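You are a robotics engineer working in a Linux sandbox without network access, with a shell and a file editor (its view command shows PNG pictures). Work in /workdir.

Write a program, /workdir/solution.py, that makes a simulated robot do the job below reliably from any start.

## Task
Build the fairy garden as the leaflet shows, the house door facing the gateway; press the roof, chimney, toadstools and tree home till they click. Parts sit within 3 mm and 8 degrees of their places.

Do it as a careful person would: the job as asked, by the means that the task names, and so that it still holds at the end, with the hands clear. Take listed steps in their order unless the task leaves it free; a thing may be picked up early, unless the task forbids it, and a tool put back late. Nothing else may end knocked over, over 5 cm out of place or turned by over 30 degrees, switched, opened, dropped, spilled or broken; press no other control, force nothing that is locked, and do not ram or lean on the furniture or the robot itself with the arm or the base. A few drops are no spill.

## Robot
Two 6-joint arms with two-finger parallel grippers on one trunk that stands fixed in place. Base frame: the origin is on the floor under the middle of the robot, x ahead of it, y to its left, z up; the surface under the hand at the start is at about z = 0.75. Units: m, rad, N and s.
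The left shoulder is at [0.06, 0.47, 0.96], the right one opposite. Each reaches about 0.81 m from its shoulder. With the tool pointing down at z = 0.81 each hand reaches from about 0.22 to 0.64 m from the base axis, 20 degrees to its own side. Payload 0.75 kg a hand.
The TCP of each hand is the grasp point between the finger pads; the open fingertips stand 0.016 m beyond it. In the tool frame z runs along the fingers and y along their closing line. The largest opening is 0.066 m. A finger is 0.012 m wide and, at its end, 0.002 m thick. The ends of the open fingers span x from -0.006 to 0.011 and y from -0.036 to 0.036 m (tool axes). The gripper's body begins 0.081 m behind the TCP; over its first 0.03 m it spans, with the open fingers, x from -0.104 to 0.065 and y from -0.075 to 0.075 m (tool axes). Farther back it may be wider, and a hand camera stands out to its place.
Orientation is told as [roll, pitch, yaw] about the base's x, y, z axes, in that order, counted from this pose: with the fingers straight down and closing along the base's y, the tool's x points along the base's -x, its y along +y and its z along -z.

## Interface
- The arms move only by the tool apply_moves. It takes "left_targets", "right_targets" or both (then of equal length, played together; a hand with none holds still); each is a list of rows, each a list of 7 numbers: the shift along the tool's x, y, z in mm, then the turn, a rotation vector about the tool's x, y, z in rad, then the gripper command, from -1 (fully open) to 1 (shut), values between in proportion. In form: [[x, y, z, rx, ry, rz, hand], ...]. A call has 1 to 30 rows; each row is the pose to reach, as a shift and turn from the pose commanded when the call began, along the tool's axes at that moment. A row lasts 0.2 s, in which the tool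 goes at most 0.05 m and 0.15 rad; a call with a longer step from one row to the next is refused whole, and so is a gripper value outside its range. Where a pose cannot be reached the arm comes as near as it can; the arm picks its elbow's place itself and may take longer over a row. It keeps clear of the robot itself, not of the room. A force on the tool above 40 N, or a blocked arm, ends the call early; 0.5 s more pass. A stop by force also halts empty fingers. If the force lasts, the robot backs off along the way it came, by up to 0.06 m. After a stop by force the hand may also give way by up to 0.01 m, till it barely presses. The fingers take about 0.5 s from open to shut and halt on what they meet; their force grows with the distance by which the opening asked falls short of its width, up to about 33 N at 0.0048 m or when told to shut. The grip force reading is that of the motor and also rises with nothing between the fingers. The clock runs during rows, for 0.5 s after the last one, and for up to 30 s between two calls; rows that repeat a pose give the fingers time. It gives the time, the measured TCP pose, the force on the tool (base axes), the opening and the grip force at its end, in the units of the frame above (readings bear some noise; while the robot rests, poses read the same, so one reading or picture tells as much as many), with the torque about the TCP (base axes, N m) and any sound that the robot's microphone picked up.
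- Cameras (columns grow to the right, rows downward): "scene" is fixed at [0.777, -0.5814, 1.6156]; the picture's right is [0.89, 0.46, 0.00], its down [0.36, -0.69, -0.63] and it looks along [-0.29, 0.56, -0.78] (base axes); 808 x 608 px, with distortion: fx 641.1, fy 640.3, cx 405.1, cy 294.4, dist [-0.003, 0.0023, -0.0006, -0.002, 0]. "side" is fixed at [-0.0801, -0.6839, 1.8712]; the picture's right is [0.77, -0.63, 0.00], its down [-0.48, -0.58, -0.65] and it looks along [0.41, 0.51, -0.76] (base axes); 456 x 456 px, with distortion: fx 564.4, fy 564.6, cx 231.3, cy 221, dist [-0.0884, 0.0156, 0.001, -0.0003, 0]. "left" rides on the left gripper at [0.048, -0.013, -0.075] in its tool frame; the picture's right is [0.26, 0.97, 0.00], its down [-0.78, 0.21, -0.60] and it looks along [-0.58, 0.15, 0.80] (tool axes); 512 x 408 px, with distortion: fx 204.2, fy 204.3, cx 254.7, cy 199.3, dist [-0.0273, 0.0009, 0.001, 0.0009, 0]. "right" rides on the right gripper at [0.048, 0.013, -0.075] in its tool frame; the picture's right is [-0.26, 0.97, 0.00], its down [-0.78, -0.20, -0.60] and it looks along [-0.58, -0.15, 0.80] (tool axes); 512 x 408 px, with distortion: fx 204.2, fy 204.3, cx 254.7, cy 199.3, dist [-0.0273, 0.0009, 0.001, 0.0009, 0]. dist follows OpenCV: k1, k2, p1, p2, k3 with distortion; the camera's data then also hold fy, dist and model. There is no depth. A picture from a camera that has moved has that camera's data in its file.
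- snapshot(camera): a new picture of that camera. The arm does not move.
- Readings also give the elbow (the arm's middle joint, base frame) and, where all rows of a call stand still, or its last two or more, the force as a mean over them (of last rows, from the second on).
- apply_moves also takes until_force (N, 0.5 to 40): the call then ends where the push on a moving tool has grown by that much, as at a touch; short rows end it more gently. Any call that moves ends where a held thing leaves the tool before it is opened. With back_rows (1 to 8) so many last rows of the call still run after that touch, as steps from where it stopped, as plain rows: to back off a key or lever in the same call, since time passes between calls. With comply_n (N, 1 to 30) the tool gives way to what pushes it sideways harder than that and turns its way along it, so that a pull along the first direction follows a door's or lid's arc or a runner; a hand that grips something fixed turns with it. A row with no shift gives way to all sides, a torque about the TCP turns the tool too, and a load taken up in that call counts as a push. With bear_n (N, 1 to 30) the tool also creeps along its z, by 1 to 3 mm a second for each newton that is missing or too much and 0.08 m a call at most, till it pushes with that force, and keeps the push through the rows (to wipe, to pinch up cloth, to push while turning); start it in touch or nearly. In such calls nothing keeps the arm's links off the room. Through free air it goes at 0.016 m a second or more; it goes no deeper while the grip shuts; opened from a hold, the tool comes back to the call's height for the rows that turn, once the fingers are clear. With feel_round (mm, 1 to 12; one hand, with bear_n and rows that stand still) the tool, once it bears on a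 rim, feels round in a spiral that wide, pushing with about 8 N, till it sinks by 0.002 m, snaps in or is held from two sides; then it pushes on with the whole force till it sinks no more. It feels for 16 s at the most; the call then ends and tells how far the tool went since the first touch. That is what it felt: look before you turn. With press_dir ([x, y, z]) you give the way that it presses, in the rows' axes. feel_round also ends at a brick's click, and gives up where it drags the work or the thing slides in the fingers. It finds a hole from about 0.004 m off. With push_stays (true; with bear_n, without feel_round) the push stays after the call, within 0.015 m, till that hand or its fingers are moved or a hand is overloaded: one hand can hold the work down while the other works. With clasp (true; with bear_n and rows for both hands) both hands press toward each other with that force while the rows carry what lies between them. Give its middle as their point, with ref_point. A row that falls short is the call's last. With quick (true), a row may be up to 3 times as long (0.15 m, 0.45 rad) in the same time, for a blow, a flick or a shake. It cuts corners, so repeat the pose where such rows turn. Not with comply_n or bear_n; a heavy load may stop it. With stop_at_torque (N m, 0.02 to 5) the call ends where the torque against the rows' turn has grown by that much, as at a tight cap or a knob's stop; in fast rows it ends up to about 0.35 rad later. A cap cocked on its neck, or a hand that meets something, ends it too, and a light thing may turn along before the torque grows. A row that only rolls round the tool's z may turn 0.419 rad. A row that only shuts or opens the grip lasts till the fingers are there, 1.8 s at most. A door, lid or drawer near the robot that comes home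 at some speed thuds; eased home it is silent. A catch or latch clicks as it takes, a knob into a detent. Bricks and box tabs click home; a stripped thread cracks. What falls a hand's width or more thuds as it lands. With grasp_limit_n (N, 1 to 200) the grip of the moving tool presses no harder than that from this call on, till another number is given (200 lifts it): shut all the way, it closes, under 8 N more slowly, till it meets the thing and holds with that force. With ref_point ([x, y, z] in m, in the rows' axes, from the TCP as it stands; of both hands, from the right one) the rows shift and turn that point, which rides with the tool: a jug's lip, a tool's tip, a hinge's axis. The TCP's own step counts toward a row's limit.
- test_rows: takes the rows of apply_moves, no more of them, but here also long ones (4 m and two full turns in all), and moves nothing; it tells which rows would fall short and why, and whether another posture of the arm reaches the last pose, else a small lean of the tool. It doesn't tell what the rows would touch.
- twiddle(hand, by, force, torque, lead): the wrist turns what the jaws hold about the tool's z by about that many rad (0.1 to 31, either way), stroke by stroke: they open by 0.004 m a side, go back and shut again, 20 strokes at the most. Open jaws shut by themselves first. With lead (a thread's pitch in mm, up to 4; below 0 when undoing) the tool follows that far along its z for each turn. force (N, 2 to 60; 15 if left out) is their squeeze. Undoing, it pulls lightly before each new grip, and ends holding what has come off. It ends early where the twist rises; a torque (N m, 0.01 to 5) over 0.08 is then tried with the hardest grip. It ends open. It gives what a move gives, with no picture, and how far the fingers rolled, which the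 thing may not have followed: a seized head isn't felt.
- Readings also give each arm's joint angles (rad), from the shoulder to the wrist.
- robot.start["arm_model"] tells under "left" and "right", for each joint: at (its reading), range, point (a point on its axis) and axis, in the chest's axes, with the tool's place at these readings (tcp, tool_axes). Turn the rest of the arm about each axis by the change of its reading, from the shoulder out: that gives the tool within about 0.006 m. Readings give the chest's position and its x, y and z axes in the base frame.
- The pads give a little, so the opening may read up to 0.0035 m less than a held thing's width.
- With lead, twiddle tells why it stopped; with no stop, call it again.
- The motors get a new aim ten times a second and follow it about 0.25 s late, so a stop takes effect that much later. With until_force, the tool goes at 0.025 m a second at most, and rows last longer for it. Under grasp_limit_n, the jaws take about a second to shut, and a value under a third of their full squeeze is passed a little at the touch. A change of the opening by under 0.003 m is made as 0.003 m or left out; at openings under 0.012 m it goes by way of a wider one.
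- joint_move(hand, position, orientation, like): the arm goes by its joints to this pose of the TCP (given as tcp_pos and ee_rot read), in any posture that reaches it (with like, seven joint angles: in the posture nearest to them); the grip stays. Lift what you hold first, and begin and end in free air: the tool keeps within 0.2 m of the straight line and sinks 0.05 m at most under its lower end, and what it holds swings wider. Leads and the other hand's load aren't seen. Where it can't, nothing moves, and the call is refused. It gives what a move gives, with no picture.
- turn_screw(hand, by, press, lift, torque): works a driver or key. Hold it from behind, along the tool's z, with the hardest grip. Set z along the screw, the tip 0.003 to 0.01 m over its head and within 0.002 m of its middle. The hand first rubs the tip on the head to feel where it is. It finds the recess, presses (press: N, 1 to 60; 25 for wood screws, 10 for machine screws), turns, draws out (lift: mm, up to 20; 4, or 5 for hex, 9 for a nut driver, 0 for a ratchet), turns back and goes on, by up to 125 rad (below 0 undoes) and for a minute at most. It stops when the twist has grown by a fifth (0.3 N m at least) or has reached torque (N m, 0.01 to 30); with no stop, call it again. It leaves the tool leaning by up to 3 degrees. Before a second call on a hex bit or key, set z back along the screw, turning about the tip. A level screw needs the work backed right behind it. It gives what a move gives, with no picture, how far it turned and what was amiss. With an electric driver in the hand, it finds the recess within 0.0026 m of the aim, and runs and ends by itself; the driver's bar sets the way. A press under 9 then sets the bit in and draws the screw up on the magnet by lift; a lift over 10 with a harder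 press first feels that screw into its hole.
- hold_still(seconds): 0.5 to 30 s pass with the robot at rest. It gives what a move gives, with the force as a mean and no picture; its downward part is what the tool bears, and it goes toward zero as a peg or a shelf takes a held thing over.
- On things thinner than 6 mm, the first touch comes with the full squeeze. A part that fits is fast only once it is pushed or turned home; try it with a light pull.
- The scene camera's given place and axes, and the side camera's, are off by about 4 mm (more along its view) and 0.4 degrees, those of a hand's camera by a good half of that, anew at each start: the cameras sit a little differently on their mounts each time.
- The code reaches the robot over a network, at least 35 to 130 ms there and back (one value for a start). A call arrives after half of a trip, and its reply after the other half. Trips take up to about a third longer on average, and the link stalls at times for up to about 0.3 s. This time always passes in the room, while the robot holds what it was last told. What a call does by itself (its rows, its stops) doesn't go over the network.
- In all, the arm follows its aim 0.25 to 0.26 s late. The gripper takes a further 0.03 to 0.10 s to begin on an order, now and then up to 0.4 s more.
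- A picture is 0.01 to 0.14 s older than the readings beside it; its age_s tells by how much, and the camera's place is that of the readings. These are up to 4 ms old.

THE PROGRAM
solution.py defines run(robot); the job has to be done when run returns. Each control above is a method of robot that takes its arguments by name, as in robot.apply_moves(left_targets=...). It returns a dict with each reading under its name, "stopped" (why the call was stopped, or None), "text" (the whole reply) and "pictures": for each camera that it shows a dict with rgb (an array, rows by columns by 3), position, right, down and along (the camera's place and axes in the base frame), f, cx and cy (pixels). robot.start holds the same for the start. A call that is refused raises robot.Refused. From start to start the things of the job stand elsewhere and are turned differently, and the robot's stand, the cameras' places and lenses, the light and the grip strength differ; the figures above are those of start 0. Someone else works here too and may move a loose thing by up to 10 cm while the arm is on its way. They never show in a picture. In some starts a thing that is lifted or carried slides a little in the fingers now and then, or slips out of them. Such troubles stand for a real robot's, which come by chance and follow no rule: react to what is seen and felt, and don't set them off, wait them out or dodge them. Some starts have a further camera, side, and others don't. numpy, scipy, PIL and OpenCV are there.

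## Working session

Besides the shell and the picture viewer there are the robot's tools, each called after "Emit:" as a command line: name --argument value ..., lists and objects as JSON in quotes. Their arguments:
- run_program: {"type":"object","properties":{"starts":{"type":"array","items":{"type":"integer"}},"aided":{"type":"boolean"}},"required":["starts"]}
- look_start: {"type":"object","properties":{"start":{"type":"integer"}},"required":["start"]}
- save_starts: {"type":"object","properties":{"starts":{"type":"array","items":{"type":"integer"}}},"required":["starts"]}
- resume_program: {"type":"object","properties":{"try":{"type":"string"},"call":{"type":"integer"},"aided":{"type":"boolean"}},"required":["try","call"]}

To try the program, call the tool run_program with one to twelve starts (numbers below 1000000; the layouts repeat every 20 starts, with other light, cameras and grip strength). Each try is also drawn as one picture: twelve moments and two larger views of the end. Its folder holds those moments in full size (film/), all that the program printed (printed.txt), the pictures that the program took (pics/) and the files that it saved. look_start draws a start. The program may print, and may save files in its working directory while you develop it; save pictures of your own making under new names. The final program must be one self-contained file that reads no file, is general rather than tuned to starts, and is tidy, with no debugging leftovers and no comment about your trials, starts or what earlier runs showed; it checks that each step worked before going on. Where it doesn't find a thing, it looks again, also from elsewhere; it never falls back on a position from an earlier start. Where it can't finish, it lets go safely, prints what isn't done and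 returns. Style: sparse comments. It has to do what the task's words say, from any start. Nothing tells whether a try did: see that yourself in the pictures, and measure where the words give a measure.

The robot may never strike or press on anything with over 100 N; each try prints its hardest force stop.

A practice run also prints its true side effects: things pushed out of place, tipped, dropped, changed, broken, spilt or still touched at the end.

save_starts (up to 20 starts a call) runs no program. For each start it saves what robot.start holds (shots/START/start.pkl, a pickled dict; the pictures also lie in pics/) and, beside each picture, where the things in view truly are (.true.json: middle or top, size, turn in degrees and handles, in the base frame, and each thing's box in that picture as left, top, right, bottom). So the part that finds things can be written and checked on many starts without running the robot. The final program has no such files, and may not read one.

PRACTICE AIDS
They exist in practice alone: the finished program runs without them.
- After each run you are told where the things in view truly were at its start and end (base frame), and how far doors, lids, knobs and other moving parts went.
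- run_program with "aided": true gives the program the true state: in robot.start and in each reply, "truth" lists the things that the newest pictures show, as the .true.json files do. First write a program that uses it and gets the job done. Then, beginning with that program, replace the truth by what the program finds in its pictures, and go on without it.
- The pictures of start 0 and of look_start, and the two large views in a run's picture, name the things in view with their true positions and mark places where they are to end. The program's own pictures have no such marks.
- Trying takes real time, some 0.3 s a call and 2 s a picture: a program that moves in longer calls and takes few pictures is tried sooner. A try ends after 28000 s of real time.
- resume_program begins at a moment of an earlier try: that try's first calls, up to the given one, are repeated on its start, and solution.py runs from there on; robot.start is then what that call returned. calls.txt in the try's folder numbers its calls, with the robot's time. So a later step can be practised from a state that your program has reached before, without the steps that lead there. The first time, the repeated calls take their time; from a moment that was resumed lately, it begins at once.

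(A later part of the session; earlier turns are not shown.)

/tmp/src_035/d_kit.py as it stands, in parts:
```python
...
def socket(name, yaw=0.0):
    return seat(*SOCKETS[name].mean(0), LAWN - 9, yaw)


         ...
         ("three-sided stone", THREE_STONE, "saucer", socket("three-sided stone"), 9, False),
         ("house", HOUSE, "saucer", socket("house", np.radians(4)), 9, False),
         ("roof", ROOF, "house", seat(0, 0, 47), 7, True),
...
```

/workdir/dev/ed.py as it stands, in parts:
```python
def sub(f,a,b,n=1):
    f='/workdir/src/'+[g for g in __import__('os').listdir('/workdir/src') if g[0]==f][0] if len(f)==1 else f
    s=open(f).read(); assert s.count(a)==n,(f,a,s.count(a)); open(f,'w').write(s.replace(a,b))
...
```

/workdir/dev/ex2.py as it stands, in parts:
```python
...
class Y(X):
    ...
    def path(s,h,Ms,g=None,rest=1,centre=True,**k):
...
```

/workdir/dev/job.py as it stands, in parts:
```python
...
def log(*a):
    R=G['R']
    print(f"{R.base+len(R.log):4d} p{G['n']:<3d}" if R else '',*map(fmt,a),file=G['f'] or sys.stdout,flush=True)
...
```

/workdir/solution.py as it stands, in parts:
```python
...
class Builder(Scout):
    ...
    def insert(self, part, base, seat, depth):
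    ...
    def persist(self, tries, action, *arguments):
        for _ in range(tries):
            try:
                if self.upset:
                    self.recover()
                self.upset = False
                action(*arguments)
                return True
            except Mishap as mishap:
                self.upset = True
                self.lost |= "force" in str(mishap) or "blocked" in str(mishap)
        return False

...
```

```bash
cd /workdir && sed -n 1,195p src/d_kit.py; cat src/e_arm.py
```

```text
# ---------------------------------------------------------------- the gripper (mm, tool axes)

TIP, PAD, OPEN = 15 * MM, 2.5 * MM, 66 * MM
# sections of a finger, with y counted from its pad
FINGER_CUTS = [((-3, 8.5), (0.3, 2), 15), ((-9.5, 13), (1.8, 14.5), -10), ((-21, 26), (3.6, 26), -48), ((-22, 26), (4, 29), -72)]
BODY_BOXES = [((-30, 28), (-75, 75), (-102, -72)), ((28, 63), (-24, 24), (-100, -72)), ((-116, -60), (-25, 25), (-137, -93)),
              ((-60, -30), (-20, 20), (-135, -108)), ((-32, 32), (-32, 32), (-215, -100))]
FINGER = Shape([np.vstack([box(xs, ys, [z]) for xs, ys, z in FINGER_CUTS])], plain=False, extra=[np.zeros((0, 17))])
BODY = Shape([box(*sides) for sides in BODY_BOXES])
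PLATE = Shape([box((-200, 180), (-650, 650), (750, 830))]), np.eye(4)


def gripper_points():
    """Points over the gripper, the body's with some slack, and which way each moves as the fingers open."""
    finger = np.vstack([slab(*FINGER_CUTS[k:k + 2], step) for k, step in enumerate((7, 14, 22))])
    roomy = [np.add(sides, (-3, 3)) for sides in BODY_BOXES]
    body = np.vstack([slab((xs, ys, zs[0]), (xs, ys, zs[1]), 22) for xs, ys, zs in roomy])
    sides = np.repeat([0.5, -0.5, 0], [len(finger), len(finger), len(body)])
    return np.vstack([finger, finger * (1, -1, 1), body]) * MM, np.outer(sides, Y)


SKIN, SKIN_SIDE = gripper_points()


def skin(opening):
    return SKIN + SKIN_SIDE * np.asarray(opening)[..., None, None]


# ---------------------------------------------------------------- the kit (mm; the saucer's frame is on the table)

LAWN, CHAMFER = 30, 1.5
PEG_HOLES = {"tall stalk": (42, 70), "short stalk": (82, 32), "tree": (-86, 12)}
SOCKETS = {"house": polygon(32.6, 32, (-25, 58)), "round stone": polygon(12.6, 20, (-25, 2)),
           "square stone": polygon(16.45, 4, (-22, -34), np.pi / 4), "flower pot": polygon(11.75, 20, (45, -27)),
           "three-sided stone": polygon(17.7, 3, (0, -66), np.pi / 2)}
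FENCE_PLACES = [frame(about(Z, a + np.pi / 2), about(Z, a) @ X * 101 * MM) for a in np.radians([-48, -13, -138])]
GATE_PLACE = frame(pos=(2 * MM, -97 * MM, 0))


def hole_marks(centre, radius, top):
    return np.vstack([marks(polygon(radius, 12, centre), top - CHAMFER, DARK, -1, 1),
                      marks(polygon(radius + CHAMFER, 12, centre), top, DARK, 1, -1)])


def saucer_shape():
    posts = [place(pose, np.outer((-half, half), X * MM))[:, :2] / MM
             for pose, half in [*product(FENCE_PLACES, [18]), (GATE_PLACE, 25)]]
    rim = [box((120, 126), (-17, 17), [35]) @ rot for rot in about(Z, np.arange(24) * np.pi / 12)]
    return Shape([lathe((104, 0), (126, 24), (126, LAWN - 2))], plain=False, solids=[lathe((125, LAWN)), *rim], extra=[
        *(hole_marks(centre, 3.8, LAWN) for centre in PEG_HOLES.values()),
        *(hole_marks(centre, 2.85, LAWN) for centre in np.vstack(posts)),
        *(marks(outline, LAWN - CHAMFER, DARK, -1, -0.3) for outline in SOCKETS.values()),
        marks(polygon(120, 96), LAWN, GREEN, -1, 0), marks(polygon(119.6, 96), 34.4, GREEN, 1, 0)])


def house_wall(degrees, z):
    """Points on the house's wall, counted round from the door, and the wall's normals."""
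    out = about(Z, np.radians(degrees)) @ -Y
    return out * np.interp(z, (14.7, 52), (27.8, 19.8))[:, None] + np.outer(z, Z), out + 0.2 * Z


def house_shape():
    door = np.array([(-19, 15), (19, 15), (19, 37), (16, 40), (8, 41), (-8, 41), (-16, 40), (-19, 37)])
    windows = [polygon(1, 10) * (13.5, 5.5) + (side * 62.5, 34) for side in (-1, 1)]
    return Shape([lathe((32, 0), (32, 11.5), (31, 14.6), sides=32), lathe((27.8, 14.6), (19.8, 52), (18.8, 54), sides=32)],
                 [marks(polygon(3.55, 14), 54, DARK), painted(*house_wall(*door.T))[1:],
                  *(painted(*house_wall(*window.T)) for window in windows)])


def peg(radius, length, centre=(0, 0)):
    return lathe((radius - 0.9, 0), (radius, 1.3), (radius, length), sides=12, centre=centre)


def stalk_shape(top):
    return Shape([peg(3.4, 8.5), lathe((7.4, 8.5), (7.4, top)), lathe((2.4, top), (2.4, top + 4.5), (1.6, top + 5.7), sides=12)])


def fence_shape():
    pickets = [np.vstack([box((x - 3.9, x + 3.9), (-2.25, 2.25), (7.5, 32.5)), box([x], (-2.25, 2.25), [36.3])])
               for x in (-20.4, -6.8, 6.8, 20.4)]
    return Shape([*pickets, *(box((-24.8, 24.8), (-2.9, 2.9), zs) for zs in ((7.5, 12), (25.5, 27.5))),
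                  peg(2.4, 7.5, (-18, 0)), peg(2.4, 7.5, (18, 0))])


def gateway_shape():
    return Shape([box((-33.7, 33.7), (-3.9, 3.9), (58.8, 72)), peg(2.4, 8.3, (-25, 0)), peg(2.4, 8.3, (25, 0)),
                  *(box((x - 3.9, x + 3.9), (-3.5, 3.5), (8.3, 58.8)) for x in (-25, 25))])


def pinch(height, width, bites, yaw=0.0, side=0.0, tilts=range(-180, 180, 5)):
    """Grasps that close level across an upright part: tool pose, width, bite."""
    centre = frame(about(Z, np.radians(yaw)), np.array([0, side, height]) * MM)
    return [(centre @ pointing(np.zeros(3), 0, np.radians(tilt)) @ frame(pos=(-PAD, 0, bite * MM - TIP)), width * MM, bite)
            for tilt, bite in product(tilts, bites)]


def edgewise(height, width):
    """Grasps across a flat part that get behind its middle plane, if only with a corner of the fingers."""
    return [(tool, width, bite) for tool, width, bite in pinch(height, width, (-2.5, 0, 2), 90)
            if bite * abs(tool[1, 2]) + 5.75 * abs(tool[2, 2]) > 1.2]


def outstretched(height, width):
    """Grasps by the very tips, for a part at the end of the arm's reach."""
    return [(tool, width, bite - 20) for tool, width, bite in pinch(height, width, (-4, -1), tilts=(-55, -50, -45, 45, 50, 55))]


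def lengthwise(length, bite):
    return [(frame(about(X, side * np.pi / 2), Z * length * MM / 2) @ tool, width, bite - 20)
            for side in (-1, 1) for tool, width, _ in pinch(0, length, [bite], tilts=[0])]


def round_about(height, width, bite):
    """Grasps from all sides of a ball."""
    return [(frame(about(X, np.radians(slope)), Z * height * MM) @ tool, width * MM, bite - 20)
            for slope in (-50, -35, 0, 35, 50) for tool, _, _ in pinch(0, width, [bite], tilts=range(0, 360, 15))]


def tipped(tilt, spin=0):
    return about(X, np.radians(tilt)) @ about(Z, np.radians(spin))


def resting(shape, rot):
    return frame(rot, -np.r_[(rot @ shape.middle)[:2], (shape.corners @ rot[2]).min()])


# colours as seen beside the table: log brightness, log red to green, log blue to green
GREY, BLUE, ROSE, CREAM, WHITE = (0.01, -0.1, 0.18), (-0.01, -0.3, 0.36), (0.1, 0.14, 0.21), (0.2, -0.06, 0.06), (0.03, -0.14, 0.24)
RED, ORANGE, BRICK, BROWN, WOOD = (-0.5, 0.73, 0.08), (-0.15, 0.2, -0.33), (-0.35, 0.39, -0.42), (-0.7, 0.25, -0.15), (-0.15, 0.17, -0.3)
GLOSSY_WOOD, BEIGE, GRASS = (0, 0.11, -0.16), (-0.2, 0.02, -0.18), (-0.4, -0.4, -0.39)
PINK, TEAL, YELLOW, LEAF = (-0.3, 0.4, 0.5), (-0.9, -0.6, 0.3), (-0.3, 0.1, -0.8), (-0.9, -0.25, -0.3)


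class Kind:
    """A sort of part. Its grasps repeat turns times round its axis; if even, those turns leave it the same."""

    def __init__(self, shape, colours, rests, grasps=(), turns=24, even=True):
        self.shape, self.colours, self.even = shape, np.array(colours), even
        self.rests = [resting(shape, tipped(*np.atleast_1d(rest))) for rest in rests]
        self.turns = frame(about(Z, np.arange(turns) * 2 * np.pi / turns))
        self.round, self.offered = even and turns > 4, grasps
        self.upright = rests[0] == 0
        self.steady = self.upright and np.ptp(shape.corners[shape.corners[:, 2] == 0, 0]) > 0.015

    def period(self, pose):
        """The turn about the vertical after which the part looks the same; 0 if it always does."""
        if abs(pose[2, 2]) < 0.99 or not self.even:
            return 2 * np.pi
        return 0 if self.round else 2 * np.pi / len(self.turns)

    @cached_property
    def postures(self):
        """Ways in which the part may lie when it leans on something."""
        spins = [0] if self.round else np.arange(0, 360 / len(self.turns) if self.even else 180, 45)
        return [resting(self.shape, tipped(tilt, spin)) for tilt, spin in product(range(0, 181, 18), spins)]

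    @cached_property
    def grasps(self):
        """Tool poses (turn, variant), widths, and costs; none that would press another spot of the part."""
        def fits(tool, width, _):
            points = place(tool, skin(width + 4 * MM))
            return np.all(self.shape.depth(points[norm(points - self.shape.middle) < self.shape.radius]) < 0)

        tools, widths, bites = map(np.array, zip(*(grasp for grasp in self.offered if fits(*grasp))))
        return self.turns[:, None] @ tools, widths, 0.08 * (bites.max() - bites)


def stone(outline, colour, spin, grasps, turns):
    shape = Shape([np.vstack([level(outline, 0), level(outline, 16), level(outline * 0.92, 17)])])
    return Kind(shape, [colour], [0, (90, spin)], grasps, turns)


def rack_shape(*standing):
    holes = [marks(polygon(radius, 12, (x, -45)), 20, DARK) for x, radius in ((-95, 2.9), (-45, 3.8), (5, 3.8), (75, 3.8))]
    return Shape([box((-115, 115), (-85, 85), (0, 20)), *(piece / MM for piece in standing)], holes)


SAUCER = saucer_shape()
ROUND_STONE = stone(polygon(12, 24), GREY, 0, pinch(13, 24, (2, 4)) + outstretched(10, 24), 24)
SQUARE_STONE = stone(polygon(15.5, 4, phase=np.pi / 4), BLUE, 0, pinch(13, 22, (2, 4)) + outstretched(11, 22), 4)
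THREE_STONE = stone(polygon(16.4, 3, phase=np.pi / 2), ROSE, 0,
                    pinch(13, 24.6, (2, 4), 0, 4.1) + pinch(13, 24.6, (2, 4), 180, 4.1), 3)
HOUSE = Kind(house_shape(), [CREAM, WHITE, TEAL, BEIGE], [0], pinch(40, 46, (6,)), 36, even=False)
ROOF = Kind(Shape([peg(3.4, 7), lathe((28.7, 7), (29, 15.6), (8, 36.7), sides=28)], [marks(polygon(3, 12), 36.7, DARK)]),
            [RED], [0, 15], pinch(11.5, 58, (4, 6)))
CHIMNEY = Kind(Shape([peg(2.4, 7.8), lathe((5.9, 7.8), (5.9, 21.7)), lathe((7.4, 21.7), (7.4, 26.7))]),
               [BRICK], [84, 180], pinch(24, 14.8, (3, 5)) + lengthwise(26.7, 4))
TALL_STALK, SHORT_STALK = (
    Kind(stalk_shape(top), [CREAM], [90], pinch(top - 8, 14.8, (3, 5)) + pinch(top * 0.6, 14.8, (3, 5)) + lengthwise(top + 5.7, 4.5))
    for top in (48.8, 30.8))
STALKS = TALL_STALK, SHORT_STALK
RED_CAP = Kind(Shape([lathe((19.8, 0), (20, 7), (17, 13.2), (10.7, 17.6), (3, 20), sides=24)]),
               [RED], [0, 180], pinch(4, 40, (2, 3)) + outstretched(4, 40))


# ---------------------------------------------------------------- arms

SAG = np.array([0, 2.7, 3.3, 12, 3, 0]) / 1000
PLAY = np.array([4.5, 11.5, 8, 3, 3, 3]) / 1000
STEP = 3 * MM
STIFFNESS = np.array([72, 230, 235, 37, 68, 11])
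# one standard deviation of the joints' zero, their give under gravity, and the camera's mounting
FLAWS = np.r_[0.03, 0.01, 0.01, 0.05, 0.03, 0.05, 1e-5, 0.001, 0.001, 0.004, 0.004, 0.003, [0.002] * 3, [0.004] * 3]


class Mishap(Exception):
    """A step didn't go as planned."""


class Slip(Mishap):
    """The robot has felt a thing leave its fingers."""


class Arm:
    """One arm: keeps track of the commanded pose, and makes up for the joints' zero, sag and friction."""

    def __init__(self, robot, hand):
        self.robot, self.hand = robot, hand
        self.flaws, self.bias, self.way, self.grip = np.zeros(len(FLAWS)), np.zeros(6), np.zeros(6), -1.0
        self.clicks = 0
        self.note(robot.start)
        self.command = forward(hand, self.q)
        self.mount = inverse(self.command) @ camera_pose(robot.start["pictures"][hand])

    def note(self, reply):
        hand, heard = self.hand, str(reply.get("heard"))
        self.clicks += heard.count("snap") + heard.count("click") - heard.count("pop")
        q = np.delete(reply[hand + "_joint angles"], 2) * ((-1, 1, 1, -1, 1, -1) if hand == "left" else 1)
        rot = Rotation.from_euler("xyz", reply[hand + "_ee_rot"]).as_matrix()
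        weight = np.array([3.5] * 3 + [0.6] * 3)
        slope = jacobian(hand, q) * weight[:, None]
        off = gap(forward(hand, q), frame(rot @ DOWN, reply[hand + "_tcp_pos"])) * weight
        self.q = q + np.linalg.solve(slope.T @ slope + np.eye(6), slope.T @ off)
        self.width, self.force = reply[hand + "_width"], np.array(reply[hand + "_wrist_force"])

    def error(self, q, flaws=None):
        flaws, bias = (self.flaws, self.bias) if flaws is None else (flaws, 0)
        return bias + flaws[:6] + flaws[6:12] * weight_load(self.hand, q)

    def camera(self, q, flaws=None):
        mount = twisted(self.mount, (self.flaws if flaws is None else flaws)[12:])
        return forward(self.hand, q + self.error(q, flaws)) @ mount

    def correct(self, change):
        """Takes note that, about here, the tool truly is at change @ pose."""
        slope = jacobian(self.hand, self.joints)
        self.bias = self.bias + np.linalg.solve(slope, gap(self.pose, change @ self.pose))

    @property
    def joints(self):
        return self.q + self.error(self.q)

    @property
    def pose(self):
        return forward(self.hand, self.joints)

    def send(self, poses, **options):
        """Commands these poses, with more rows between those that lie too far apart."""
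        if not np.all(np.isfinite(poses)):
            raise Mishap("out of reach")
        rows = []
        for before, pose in zip([self.command, *poses], poses):
            change = gap(before, pose)
            count = int(max(norm(change[:3]) / 0.048, norm(change[3:]) / 0.145)) + 1
            rows += [twisted(before, change * (k + 1) / count) for k in range(count)]
        for batch in (np.array(rows[k:k + 30]) for k in range(0, len(rows), 30)):
            steps = inverse(self.command) @ batch
            targets = np.column_stack([steps[:, :3, 3] / MM, rotvec(steps[:, :3, :3]), np.full(len(steps), self.grip)])
            try:
                reply = self.robot.apply_moves(**{self.hand + "_targets": targets.tolist()}, **options)
            except self.robot.Refused as refusal:
                raise Mishap(str(refusal)) from refusal
            self.note(reply)
            self.command = batch[-1]
            short = np.array(re.findall(r"short by ([\d.]+) m and ([\d.]+) rad", reply["text"]), float).reshape(-1, 2)
            if reply["stopped"] or np.any(short > (0.008, 0.06)):
                self.way = np.zeros(6)
                self.command = self.order(self.q)
                reason = reply["stopped"] or "a move fell short"
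                raise Slip(reason) if "left the tool" in reason else Mishap(reason)

    def order(self, q):
        return forward(self.hand, q - SAG * weight_load(self.hand, q) + PLAY * self.way)

    def follow(self, path, learn=0.6, ease=(0.5, 0.8, 0.94, 1), forces=np.zeros((1, 3))):
        """Moves through these true joint angles, leaning on with the forces, which are spread over the rows.

        In free air, learn tells how far the result corrects the command."""
        if not np.all(np.isfinite(path)):
            raise Mishap("out of reach")
        goals = np.vstack([self.q, path - self.error(path - self.error(path))])
        goals = np.vstack([goals[:-1], goals[-2] + np.outer(ease, goals[-1] - goals[-2])])
        give, poses = forces @ jacobian(self.hand, self.q)[:3] / STIFFNESS, []
        for k, (before, goal) in enumerate(zip(goals, goals[1:])):
            self.way = np.clip(self.way + (goal - before) / 0.0005, -1, 1)
            poses.append(self.order(goal + give[min(k, len(give) - 1)]))
        self.send(poses)
        self.command = twisted(self.command, learn * gap(self.command, self.order(self.q)))

    def relax(self):
        """Stays put, and leans on things no harder than the joints' friction does."""
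        self.send([twisted(self.command, gap(self.command, self.order(self.q)) / 2), self.order(self.q)])

    def between(self, start, end, speed=1.0):
        """Joint angles at an even pace from start to end."""
        if not np.all(np.isfinite(end)):
            raise Mishap("out of reach")
        ends = forward(self.hand, start + np.linspace(0, 1, 9)[:, None] * (end - start))
        steps = np.array([gap(a, b) for a, b in zip(ends, ends[1:])])
        count = int(8 * max(norm(steps[:, :3]).max() / 0.036, norm(steps[:, 3:]).max() / 0.115) / speed) + 1
        return start + np.arange(1, count + 1)[:, None] / count * (end - start)

    def line(self, start, end, step=0.025):
        change = gap(start, end)
        count = int(max(norm(change[:3]) / step, norm(change[3:]) / 0.1)) + 1
        return solve(self.hand, np.array([twisted(start, change * (k + 1) / count) for k in range(count)]))

    def go(self, pose, step=0.025, **options):
        self.follow(self.line(self.pose, pose, step), **options)

    def swing(self, pose):
        self.follow(self.between(self.joints, solve(self.hand, pose)))

    def creep(self, held, goal, way, step, steer=0.7):
        """One short step along the way; the wrist, which has little friction, steers the held frame toward the goal."""
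        pose = self.pose
        now, wrist = (pose @ held)[:3, 3], place(pose, -PALM * Z)[0]
        off, lever = goal[:3, 3] - now, now - wrist
        swing = steer * np.cross(lever, off - way * (off @ lever) / (way @ lever)) / (lever @ lever)
        change = np.linalg.solve(jacobian(self.hand, self.joints), np.r_[way * step + np.cross(swing, pose[:3, 3] - wrist), swing])
        orders = solve(self.hand, self.command) + change
        orders[0] = self.q[0] + change[0] + PLAY[0] * np.clip(change[0] / 0.001, -1, 1)
        self.send([forward(self.hand, orders)])

    def approach(self, held, goal, way=-Z):
        """Creeps along the way till the held frame is at the goal."""
        def left():
            return (goal - self.pose @ held)[:3, 3] @ way

        count = max(1, round(left() / STEP))
        for k in range(count):
            self.creep(held, goal, way, min(left() / (count - k), 1.4 * STEP), 0.5 if k else 0.8)

    def press(self, forces, most):
        """Presses down harder and harder, till a click is heard or the hand has sunk by most."""
        start = self.pose[2, 3]
        for force in forces:
            if self.clicks > 0 or start - self.pose[2, 3] > most:
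                break
            self.follow(self.joints[None], learn=0, ease=(1, 1, 1), forces=np.outer((0.85, 1), -force * Z))
            log("  press", force, (start - self.pose[2, 3]) / MM, self.force, self.clicks)  # dev

    def open(self, width):
        """Sets the opening that the next moves carry."""
        self.grip = float(np.clip(1 - 2 * width / OPEN, -1, 1))

    def fingers(self, width):
        """A light touch can pass for a slip; here the opening that results is the better witness."""
        self.open(width)
        with suppress(Slip):
            self.send([self.command])

    def close_in(self, width):
        """Narrows the fingers by small steps till they touch a thing this wide; a blow would wedge or fling it."""
        for opening in width + np.array([6, 2.5, -1]) * MM:
            if opening < self.width - 3 * MM:
                self.fingers(opening)

    def screens(self):
        pose = self.pose
        return [(FINGER, pose @ frame(np.diag([1.0, side, 1]), side * self.width / 2 * Y)) for side in (1, -1)] + [(BODY, pose)]


def camera_spread(view, pose, shift, turning):
    """A thing's apparent motion when the camera is that far off."""
    return spread(shift, turning, view.pose[:3, 3] - pose[:3, 3])


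def calibrate(arms, sightings, marks):
    """Fits both arms' flaws and the landmarks' poses to sightings (hand, readings, landmark, camera in its frame, weight)."""
    count = len(FLAWS)

    def unpack(x):
        moves = x[2 * count:].reshape(-1, 3) * (0.01, 0.01, 0.05)
        return x[:2 * count].reshape(2, count) * FLAWS, np.array(
            [twisted(pose, np.r_[dx, dy, 0, 0, 0, yaw]) for pose, (dx, dy, yaw) in zip(marks, moves)])

    groups = [[np.array(column) for column in zip(*(s[1:] for s in sightings if s[0] == hand))] for hand in HANDS]

    def misfit(x):
        flaws, poses = unpack(x)
        out = [x]
        for hand, flaw, group in zip(HANDS, flaws, groups):
            if group:
                q, mark, seen, weight = group
                off = seen @ inverse(arms[hand].camera(q, flaw)) @ poses[mark]
                out.append(np.einsum("nij,nj->ni", weight, np.c_[off[:, :3, 3], rotvec(off[:, :3, :3])]).ravel())
        return np.concatenate(out)

    start = np.concatenate([arms[hand].flaws / FLAWS for hand in HANDS] + [np.zeros(3 * len(marks))])
    result = least_squares(misfit, start, loss="soft_l1", f_scale=3, max_nfev=8)
    flaws, poses = unpack(result.x)
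    for hand, flaw in zip(HANDS, flaws):
        arms[hand].flaws = flaw
    return list(poses)


def sighting_weight(view, fit):
    """Turns a landmark's misfit, in its own frame, into standard deviations."""
    slack = camera_spread(view, fit.pose, 0.0002, 0.001)
    info = fit.info + np.diag([1e2] * 3 + [1.0] * 3)
    return np.linalg.cholesky(np.linalg.inv(np.linalg.inv(info) + slack @ slack.T)).T @ np.kron(np.eye(2), fit.pose[:3, :3])
```

```bash
cd /workdir && grep -n '#\|"""' src/f_room.py src/g_find.py src/i_scout.py | grep -v "# dev" | cut -c1-190; sed -n 150,256p src/j_build.py | grep -v "# dev"; awk 'length>130' final.py | wc -l
```

```text
src/f_room.py:3:# ---------------------------------------------------------------- planning
src/f_room.py:7:# joint, sign, where it begins to be awkward, where it gives out, the cost there
src/f_room.py:16:    """How awkward a posture is, by the joints' limits and the wrist's nearness to the trunk; infinite where it can't be had."""
src/f_room.py:26:    """Points over the forearm, the gripper and its load."""
src/f_room.py:34:    """Height maps in mm of convex solids, widened by each of the margins; and the tool's poses that have been tried."""
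src/f_room.py:48:        """How many mm the points lie under the surface, for each margin."""
src/f_room.py:60:        """What was tried on the same spot and left the work undone is better done another way."""
src/f_room.py:74:    """For each of the tool's poses, the cost of coming along the fingers and leaving upward, or the reverse."""
src/f_room.py:93:    """A hand's grasp of a part; the tool comes to it off by the slant.
src/f_room.py:95:    The part then goes to its place, or to one of the spots, or to the meeting: its pose there and the other hand's move."""
src/f_room.py:104:    """The best grasp, given the grasps' costs where the part is taken and where it is left."""
src/f_room.py:112:    """For a part that lies hard against something: searches round the plain grasps, with less opening."""
src/f_room.py:132:    """Whether grippers at these poses, told in another gripper's axes, keep clear of it while both open and shut."""
src/f_room.py:140:    """For a part that has to be turned over: the first hand takes it, and the second takes it over in the air."""
src/f_room.py:151:    # the first tool's x, y, z, azimuth, tilt and roll
src/f_room.py:171:    """Where the fingertips get lowest behind a part, to draw it the way that is clearest: cost, hand, tool's pose, way."""
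src/f_room.py:190:    """The tool that much higher, leaning outward as far as the reach demands."""
src/f_room.py:198:    """Joint angles that lead up, across and down to the goal, as low as keeps clear of the room and the other arm.
src/f_room.py:200:    The risk, which comes first, sums by how many mm the margins are infringed along the way."""
src/g_find.py:3:# ---------------------------------------------------------------- finding things
src/g_find.py:20:    """The points at the table's height that every fourth row and column of the picture show."""
src/g_find.py:32:    """Where, in every fourth row and column of the picture, nothing known hides the table."""
src/g_find.py:39:    """A view that is blind to the leaflet, whose pictures and margins look like parts."""
src/g_find.py:47:    """Each pixel's colour relative to the bare table round it."""
src/g_find.py:59:    """How surely each tint is one of the colours, rather than the table in light or shade."""
src/g_find.py:81:    """About how many pixels a millimetre of the table spans there."""
src/g_find.py:91:    """Each pose's best shift by the edges, and by the paint that lies inside the outline but not outside; best first."""
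src/g_find.py:107:    """Some views, and a chart of the colours on the table, and on the supports that stand on it, put together from them."""
src/g_find.py:128:        """The views that show the spot best."""
src/g_find.py:139:        """Where the colours show, or anything else than grass on the lawn."""
src/g_find.py:148:        """Poses of the rectangles of this size that the colours fill best."""
src/g_find.py:158:        """Boxes round the large things that aren't part of the kit."""
src/g_find.py:167:        """The pose fitted to one view, and how well it explains it; what is hidden there counts for little."""
src/g_find.py:176:        """Spots where the kind's colours stand out, and how much of them there is round about."""
src/g_find.py:186:        """For a few spots, the best pose there of a part of this kind, at rest or else askew, with its rating; best first."""
src/g_find.py:209:    """Fits the garden to the round patch of green: the fit, and the view in which it was made."""
src/g_find.py:230:    """Fits the leaflet to the strip of paper along its foot."""
src/i_scout.py:3:# ---------------------------------------------------------------- knowing where things are
src/i_scout.py:5:# the left hand's round over the table, which the right hand mirrors: x, y, z, azimuth, tilt
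src/i_scout.py:21:    """For each turn of the house by 2 degrees, how well the blue door and the windows' dark frames show on its wall."""
src/i_scout.py:54:        """Calibrates the arms by one more sighting of the saucer."""
src/i_scout.py:66:        """The saucer with the parts that sit in it."""
src/i_scout.py:87:        """Both hands look over the whole table; calibrates them and finds everything that lies loose."""
src/i_scout.py:117:        """A look down on each of the spots, from the left and the right in turn."""
src/i_scout.py:128:        """Finds these parts where they lie on the table, and takes a closer look where there is doubt."""
src/i_scout.py:153:        """Leads to a part that may lean on something, or lie on the lawn or the rack."""
src/i_scout.py:161:        """Looks for a part that has gone astray: round the spot where it was last, then everywhere."""
src/i_scout.py:173:        """Finds the rack, the leaflet and whatever large things stand about."""
src/i_scout.py:189:        """Both hands look at the saucer from several sides, which finds it anew and calibrates them there."""
src/i_scout.py:205:        """A picture by each arm, whose place is corrected by the saucer in it; the saucer may have crept, too."""
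src/i_scout.py:226:        """Fits the garden, the doubted things and the arms to the views at once; gives each thing's pose and score."""
src/i_scout.py:251:        """Searches for a held part that may have turned or slid between the fingers."""
src/i_scout.py:266:        """By how many degrees a loose thing's tilt and heading may be off."""
src/i_scout.py:272:        """Looks closely at a loose part, from more sides if need be, and brings it and its neighbours up to date."""
src/i_scout.py:307:        """Fits a part closely, and finds out what doesn't show at a glance: a stalk's ends, the door, what the roof stands on."""
src/i_scout.py:326:        """Adds to the evidence on which end is the foot; true if that has changed."""
src/i_scout.py:338:        """If the roof may stand on its block, looks under it for the way that the block is turned."""
src/i_scout.py:356:        """By how much the house is turned from this pose, or None if its wall doesn't tell."""
    def grip(self, part, move, pose):
        """Shuts the fingers on the part, which is at this pose."""
        arm, tool = self.arms[move.hand], pose @ move.grasp
        flat = part.corners[:, 2].max() < TABLE + 0.009
        self.reach(arm, shifted(tool @ move.slant, -1.5 * MM * flat * Z), move.opening)
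        arm.close_in(move.width)
        off = gap(np.eye(4), inverse(tool) @ arm.pose)
        arm.fingers(0)
        if abs(arm.width + 1.2 * MM - move.width) > 3.5 * MM:
            self.let_go(arm, move.opening)
            raise Mishap(f"the {part.name} isn't between the fingers")
        part.base, part.askew, part.awry = arm, False, False
        part.seat = part.gripped = inverse(move.grasp @ twisted(np.eye(4), off * (1, 0, 1, 0, 1, 0)))

    def pick(self, part, move):
        arm, support = self.arms[move.hand], part.base
        self.grip(part, move, self.aim(arm, part, move.grasp @ move.slant, move.opening))
        taken = arm.pose
        arm.go(shifted(taken, 0.025 * Z), step=0.01)
        if support and not self.stays(support, arm):
            arm.go(taken, step=0.008)
            part.settle(support.pose @ RACKED[part.name], support)
            self.let_go(arm, move.opening)
            self.lost = True
            raise Mishap(f"the {part.name} sticks in the rack")

    def hand_over(self, part, pose, move):
        giver, taker = part.base, self.arms[move.hand]
        self.travel(giver, solve(giver.hand, pose @ inverse(part.seat)))
        self.measure_grip(part, [self.look(giver)])
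        if norm(gap(pose, part.pose)[3:]) > 0.25:
            raise Mishap(f"the {part.name} has turned in the fingers")
        self.hover(taker, part.pose @ move.grasp, move.opening)
        fit = self.refit(part, [self.look(taker)], (4, 4, 4), (2, 2, 2))
        if fit.score < 0.45:
            raise Mishap(f"the {part.name} has slipped in the fingers")
        self.grip(part, move, fit.pose)
        self.let_go(giver, opening_for(giver.width + 2 * MM))
        self.park(giver)

    def stays(self, support, arm):
        fit = self.refit(support, [self.look(arm)], (4, 4, 1.5), (0.3, 0.3, 1))
        return fit.score > 0.35 or fit.count < 60

    def let_go(self, arm, opening):
        arm.relax()
        arm.fingers(opening)
        arm.go(backed(arm.pose, BACK), step=0.012)

    def berth(self, part, poses, turns=None):
        """The pose among these, or their like, in which the held part is best left; and the cost of that."""
        poses = np.reshape(poses, (-1, 1, 4, 4)) @ part.kind.turns[:turns if part.kind.even else 1]
        tools = shifted(poses, 2 * MM * Z) @ inverse(part.seat)
        costs = tool_costs(part.base.hand, tools, opening_for(part.base.width), self.room())
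        return poses.reshape(-1, 4, 4)[costs.argmin()], costs.min()

    def put(self, part, spots=None):
        """Lays the held part down in one of these poses, else wherever there is room, else just as it hangs."""
        arm, room = part.base, self.room()
        hanging = resting(part.shape, DOWN @ part.seat[:3, :3])
        for poses in (spots or [], *(list(self.spots(part, room, rest)) for rest in (part.kind.rests[0], hanging))):
            pose, cost = self.berth(part, poses) if poses else (None, np.inf)
            if cost < BLOCKED + 8:
                break
        if cost == np.inf:
            raise Mishap(f"there is no room to lay the {part.name} down")
        self.park(self.other(arm))
        self.travel(arm, solve(arm.hand, shifted(pose, 0.025 * Z) @ inverse(part.seat)))
        arm.go(shifted(pose, 0.008 * Z) @ inverse(part.seat), step=0.01, learn=1)
        arm.approach(part.seat, shifted(pose, -0.003 * Z))
        part.settle(grounded(part.shape, part.pose))
        self.let_go(arm, opening_for(arm.width + 2 * MM))

    # ------------------------------------------------------------ the saucer

    def mind_saucer(self):
        """Sees to it that the saucer is known and stands where both hands reach all of it."""
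        for _ in range(4):
            if self.lost:
                self.empty_hands()
                self.survey()
            elif self.astray:
                self.circle_saucer()
            if self.moored is not None and norm((self.saucer.middle - self.moored)[:2]) < 0.025:
                return
            self.empty_hands()
            self.fetch_saucer()
        raise Mishap("the saucer can't be brought within reach")

    def fetch_saucer(self):
        """Pulls the saucer by its rim toward the bay, if that is worth it, after clearing its way."""
        start, best = self.saucer.pose[:3, 3], (np.inf, None, None)
        around = [thing for thing in self.known(self.saucer) if thing.base is None]
        outlines = [np.vstack([np.linspace(hull, np.roll(hull, 1, 0), 8).reshape(-1, 3) for hull in
                               [thing.corners[ConvexHull(thing.corners[:, :2]).vertices]]]) for thing in around]
        for spot in [start, *(BAY + shifts(0.075, 0.015) + 0.07 * X)]:
            blocking = [thing for thing, outline in zip(around, outlines)
                        if lane_gap(outline, start, spot) < min(0.146, lane_gap(outline, start, start) - 0.002)]
            cost = (norm((spot - BAY) / 0.03) ** 2 + 3 * (spot is not start)
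                    + sum(50 if thing.kind in (None, BLOCK) else 1.5 for thing in blocking))
            best = min(best, (cost, spot, blocking), key=lambda option: option[0])
        _, spot, blocking = best
18
```

```bash
cd /workdir && cat dev/full.py; cat dev/sm.py; grep -h "left False\|left True" runs/03[0-5]*/dev.txt | grep " z 21.0" | awk '{for(i=1;i<=NF;i++) if($i=="yaw") print $(i+1)}' | wc -l; for r in 030 031 032 033 034; do for d in runs/${r}_*; do grep -h "z 21.0" $d/dev.txt | grep "left" | awk '{for(i=1;i<=NF;i++) if($i=="yaw") print $(i+1)}' | tail -1; done | tr '\n' ' '; echo " <- $r"; done
```

```text
import os; os.environ['OMP_NUM_THREADS']=os.environ['OPENBLAS_NUM_THREADS']='1'
import sys; sys.path.insert(0,'/workdir/dev')
from job import *
def run(robot): main(robot,lambda B:(B.begin(),B.build(),B.end()))
# summary of runs: sm.py prefix
import sys,glob,re
for d in sorted(glob.glob(f'/workdir/runs/{sys.argv[1]}*')):
    L=open(d+'/dev.txt').read().split('\n'); out=[]; cur=None
    for l in L:
        t=l[10:].strip()
        if t.startswith('====='): cur=[t[6:t.index(' clock')].replace(' stone','').replace('three-sided','tri').replace('flower ',''),0,'']; out.append(cur)
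        elif cur is None: cur=['begin',0,'']; out.append(cur)
        if t.startswith('in ['): cur[1]+=1
        if t.startswith('put '): cur[2]+='p'
        if t.startswith('meet'): cur[2]+='H'
        if t.startswith('rake'): cur[2]+='r'
        if t.startswith('DROP'): cur[2]+=f' DROP@{l[:4].strip()}'
        if t.startswith('again'): cur[2]+='a'
        if t.startswith('left False') and cur[0].split()[-1] in('roof','chimney','stalk','cap','tree'): cur[2]+='!'
        if t.startswith('MISHAP') and 'purpose' not in t: cur[2]+=f' <{l[:4].strip()} {t[7:50]}>'
        if t.startswith('CRASH'): cur[2]+=' CRASH '+[x for x in L if 'Error' in x][-1][:80]
        if t.startswith('JUDGE'): cur[2]+=' | '+t[6:].replace(' | undone []','')
        if t.startswith('doubted [\''): cur[2]+=' '+t
        if t.startswith('END'): cur[2]+=' | '+t[4:]
    print(d.split('/')[-1],', '.join(f'{a}{" "+str(n) if n!=1 else ""}{" "+s if s else ""}' for a,n,s in out if n!=1 or s).replace('review 0','').replace('the ',''))
307
 <- 030
79 -49 -70 95 -130 11  <- 031
146 -101 62 167 -27 47 93 8  <- 032
6 121  <- 033
22 21 -1 -138 102 -100 138 -71 -35 -138 -117  <- 034grep: runs/030_start73/dev.txt: No such file or directory
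```

```bash
cd /workdir && python - <<'EOF'
import sys; sys.path.insert(0,'dev')
from ed import *
sub('d','socket("house", np.radians(4))','socket("house", np.radians(2.5))')
sub('j','''            except Mishap as mishap:
                log("MISHAP", mishap)  # dev
''','''            except (Mishap, ValueError, cv2.error) as mishap:
                log("MISHAP", mishap if isinstance(mishap, Mishap) else "ERROR " + traceback.format_exc())  # dev
''')
EOF
grep -n "import.*traceback\|cap'\]\|cap=" dev/job.py | head; sed -n 1,25p dev/job.py | cut -c1-200; grep -n "house.*2.5" -B6 src/d_kit.py | tail -9; cp dev/full.py solution.py; cp -r src /tmp/src_037; rm -rf runs/03[0-3]*/pics; df -h . | tail -1
```

```text
2:import src,traceback,copy,resource
from rec import *
import src,traceback,copy,resource
G={'n':0,'fits':[],'views':{},'R':None,'f':None}
def fmt(a):
    if isinstance(a,np.ndarray): return '['+' '.join(f'{v:.1f}' for v in a.ravel())+']'
    return f'{a:.2f}' if isinstance(a,(float,np.floating)) else str(a).replace('np.float64','').replace('np.float32','')
def log(*a):
    R=G['R']
    print(f"{R.base+len(R.log):4d} p{G['n']:<3d}" if R else '',*map(fmt,a),file=G['f'] or sys.stdout,flush=True)
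def looked(view): G['n']+=1; view.number=G['n']
def fitted(thing,views,start,fit):
    G['fits'].append((thing.name,[(getattr(v,'number',0),v.pose.copy()) for v in views],start.copy(),fit.pose,fit.score,fit.count,fit.surprise))
def report(B,part):
    R=G['R']
    if not R or not R.truth: return ''
    s=[t for t in R.truth if t['name']=='garden saucer']; c=[t for t in R.truth if t['name']==TRUE.get(part.name,'fence panel' if 'fence' in part.name else None)]
    if not s or not c: return ''
    mine=place(inverse(B.saucer.pose),part.middle)[0]; S=tpose(s[0])
    t=min(c,key=lambda t:norm(place(inverse(S),np.array(t['centre']))[0]-mine))
    return f"| true-est {fmt((place(inverse(S),np.array(t['centre']))[0]-mine)*1000)} yaw {(t['yaw']-s[0]['yaw']+180)%360-180:.0f} tilt {t['tilt']} z {(t['foot_top_z'][0]-TABLE)*1000:.1f}"
class P(pickle.Pickler):
    def persistent_id(s,o):
        if o is G['R']: return 'R'
        return NAMES.get(id(o))
class U(pickle.Unpickler):
224-
225-
226-# the leaflet's steps: name, kind, what it sits on, its place there, how deep it goes in (mm), whether it clicks
227-STEPS = [("round stone", ROUND_STONE, "saucer", socket("round stone"), 9, False),
228-         ("square stone", SQUARE_STONE, "saucer", socket("square stone"), 9, False),
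229-         ("three-sided stone", THREE_STONE, "saucer", socket("three-sided stone"), 9, False),
230:         ("house", HOUSE, "saucer", socket("house", np.radians(2.5)), 9, False),
/dev/vda        252G   49G   33G  60% /
```

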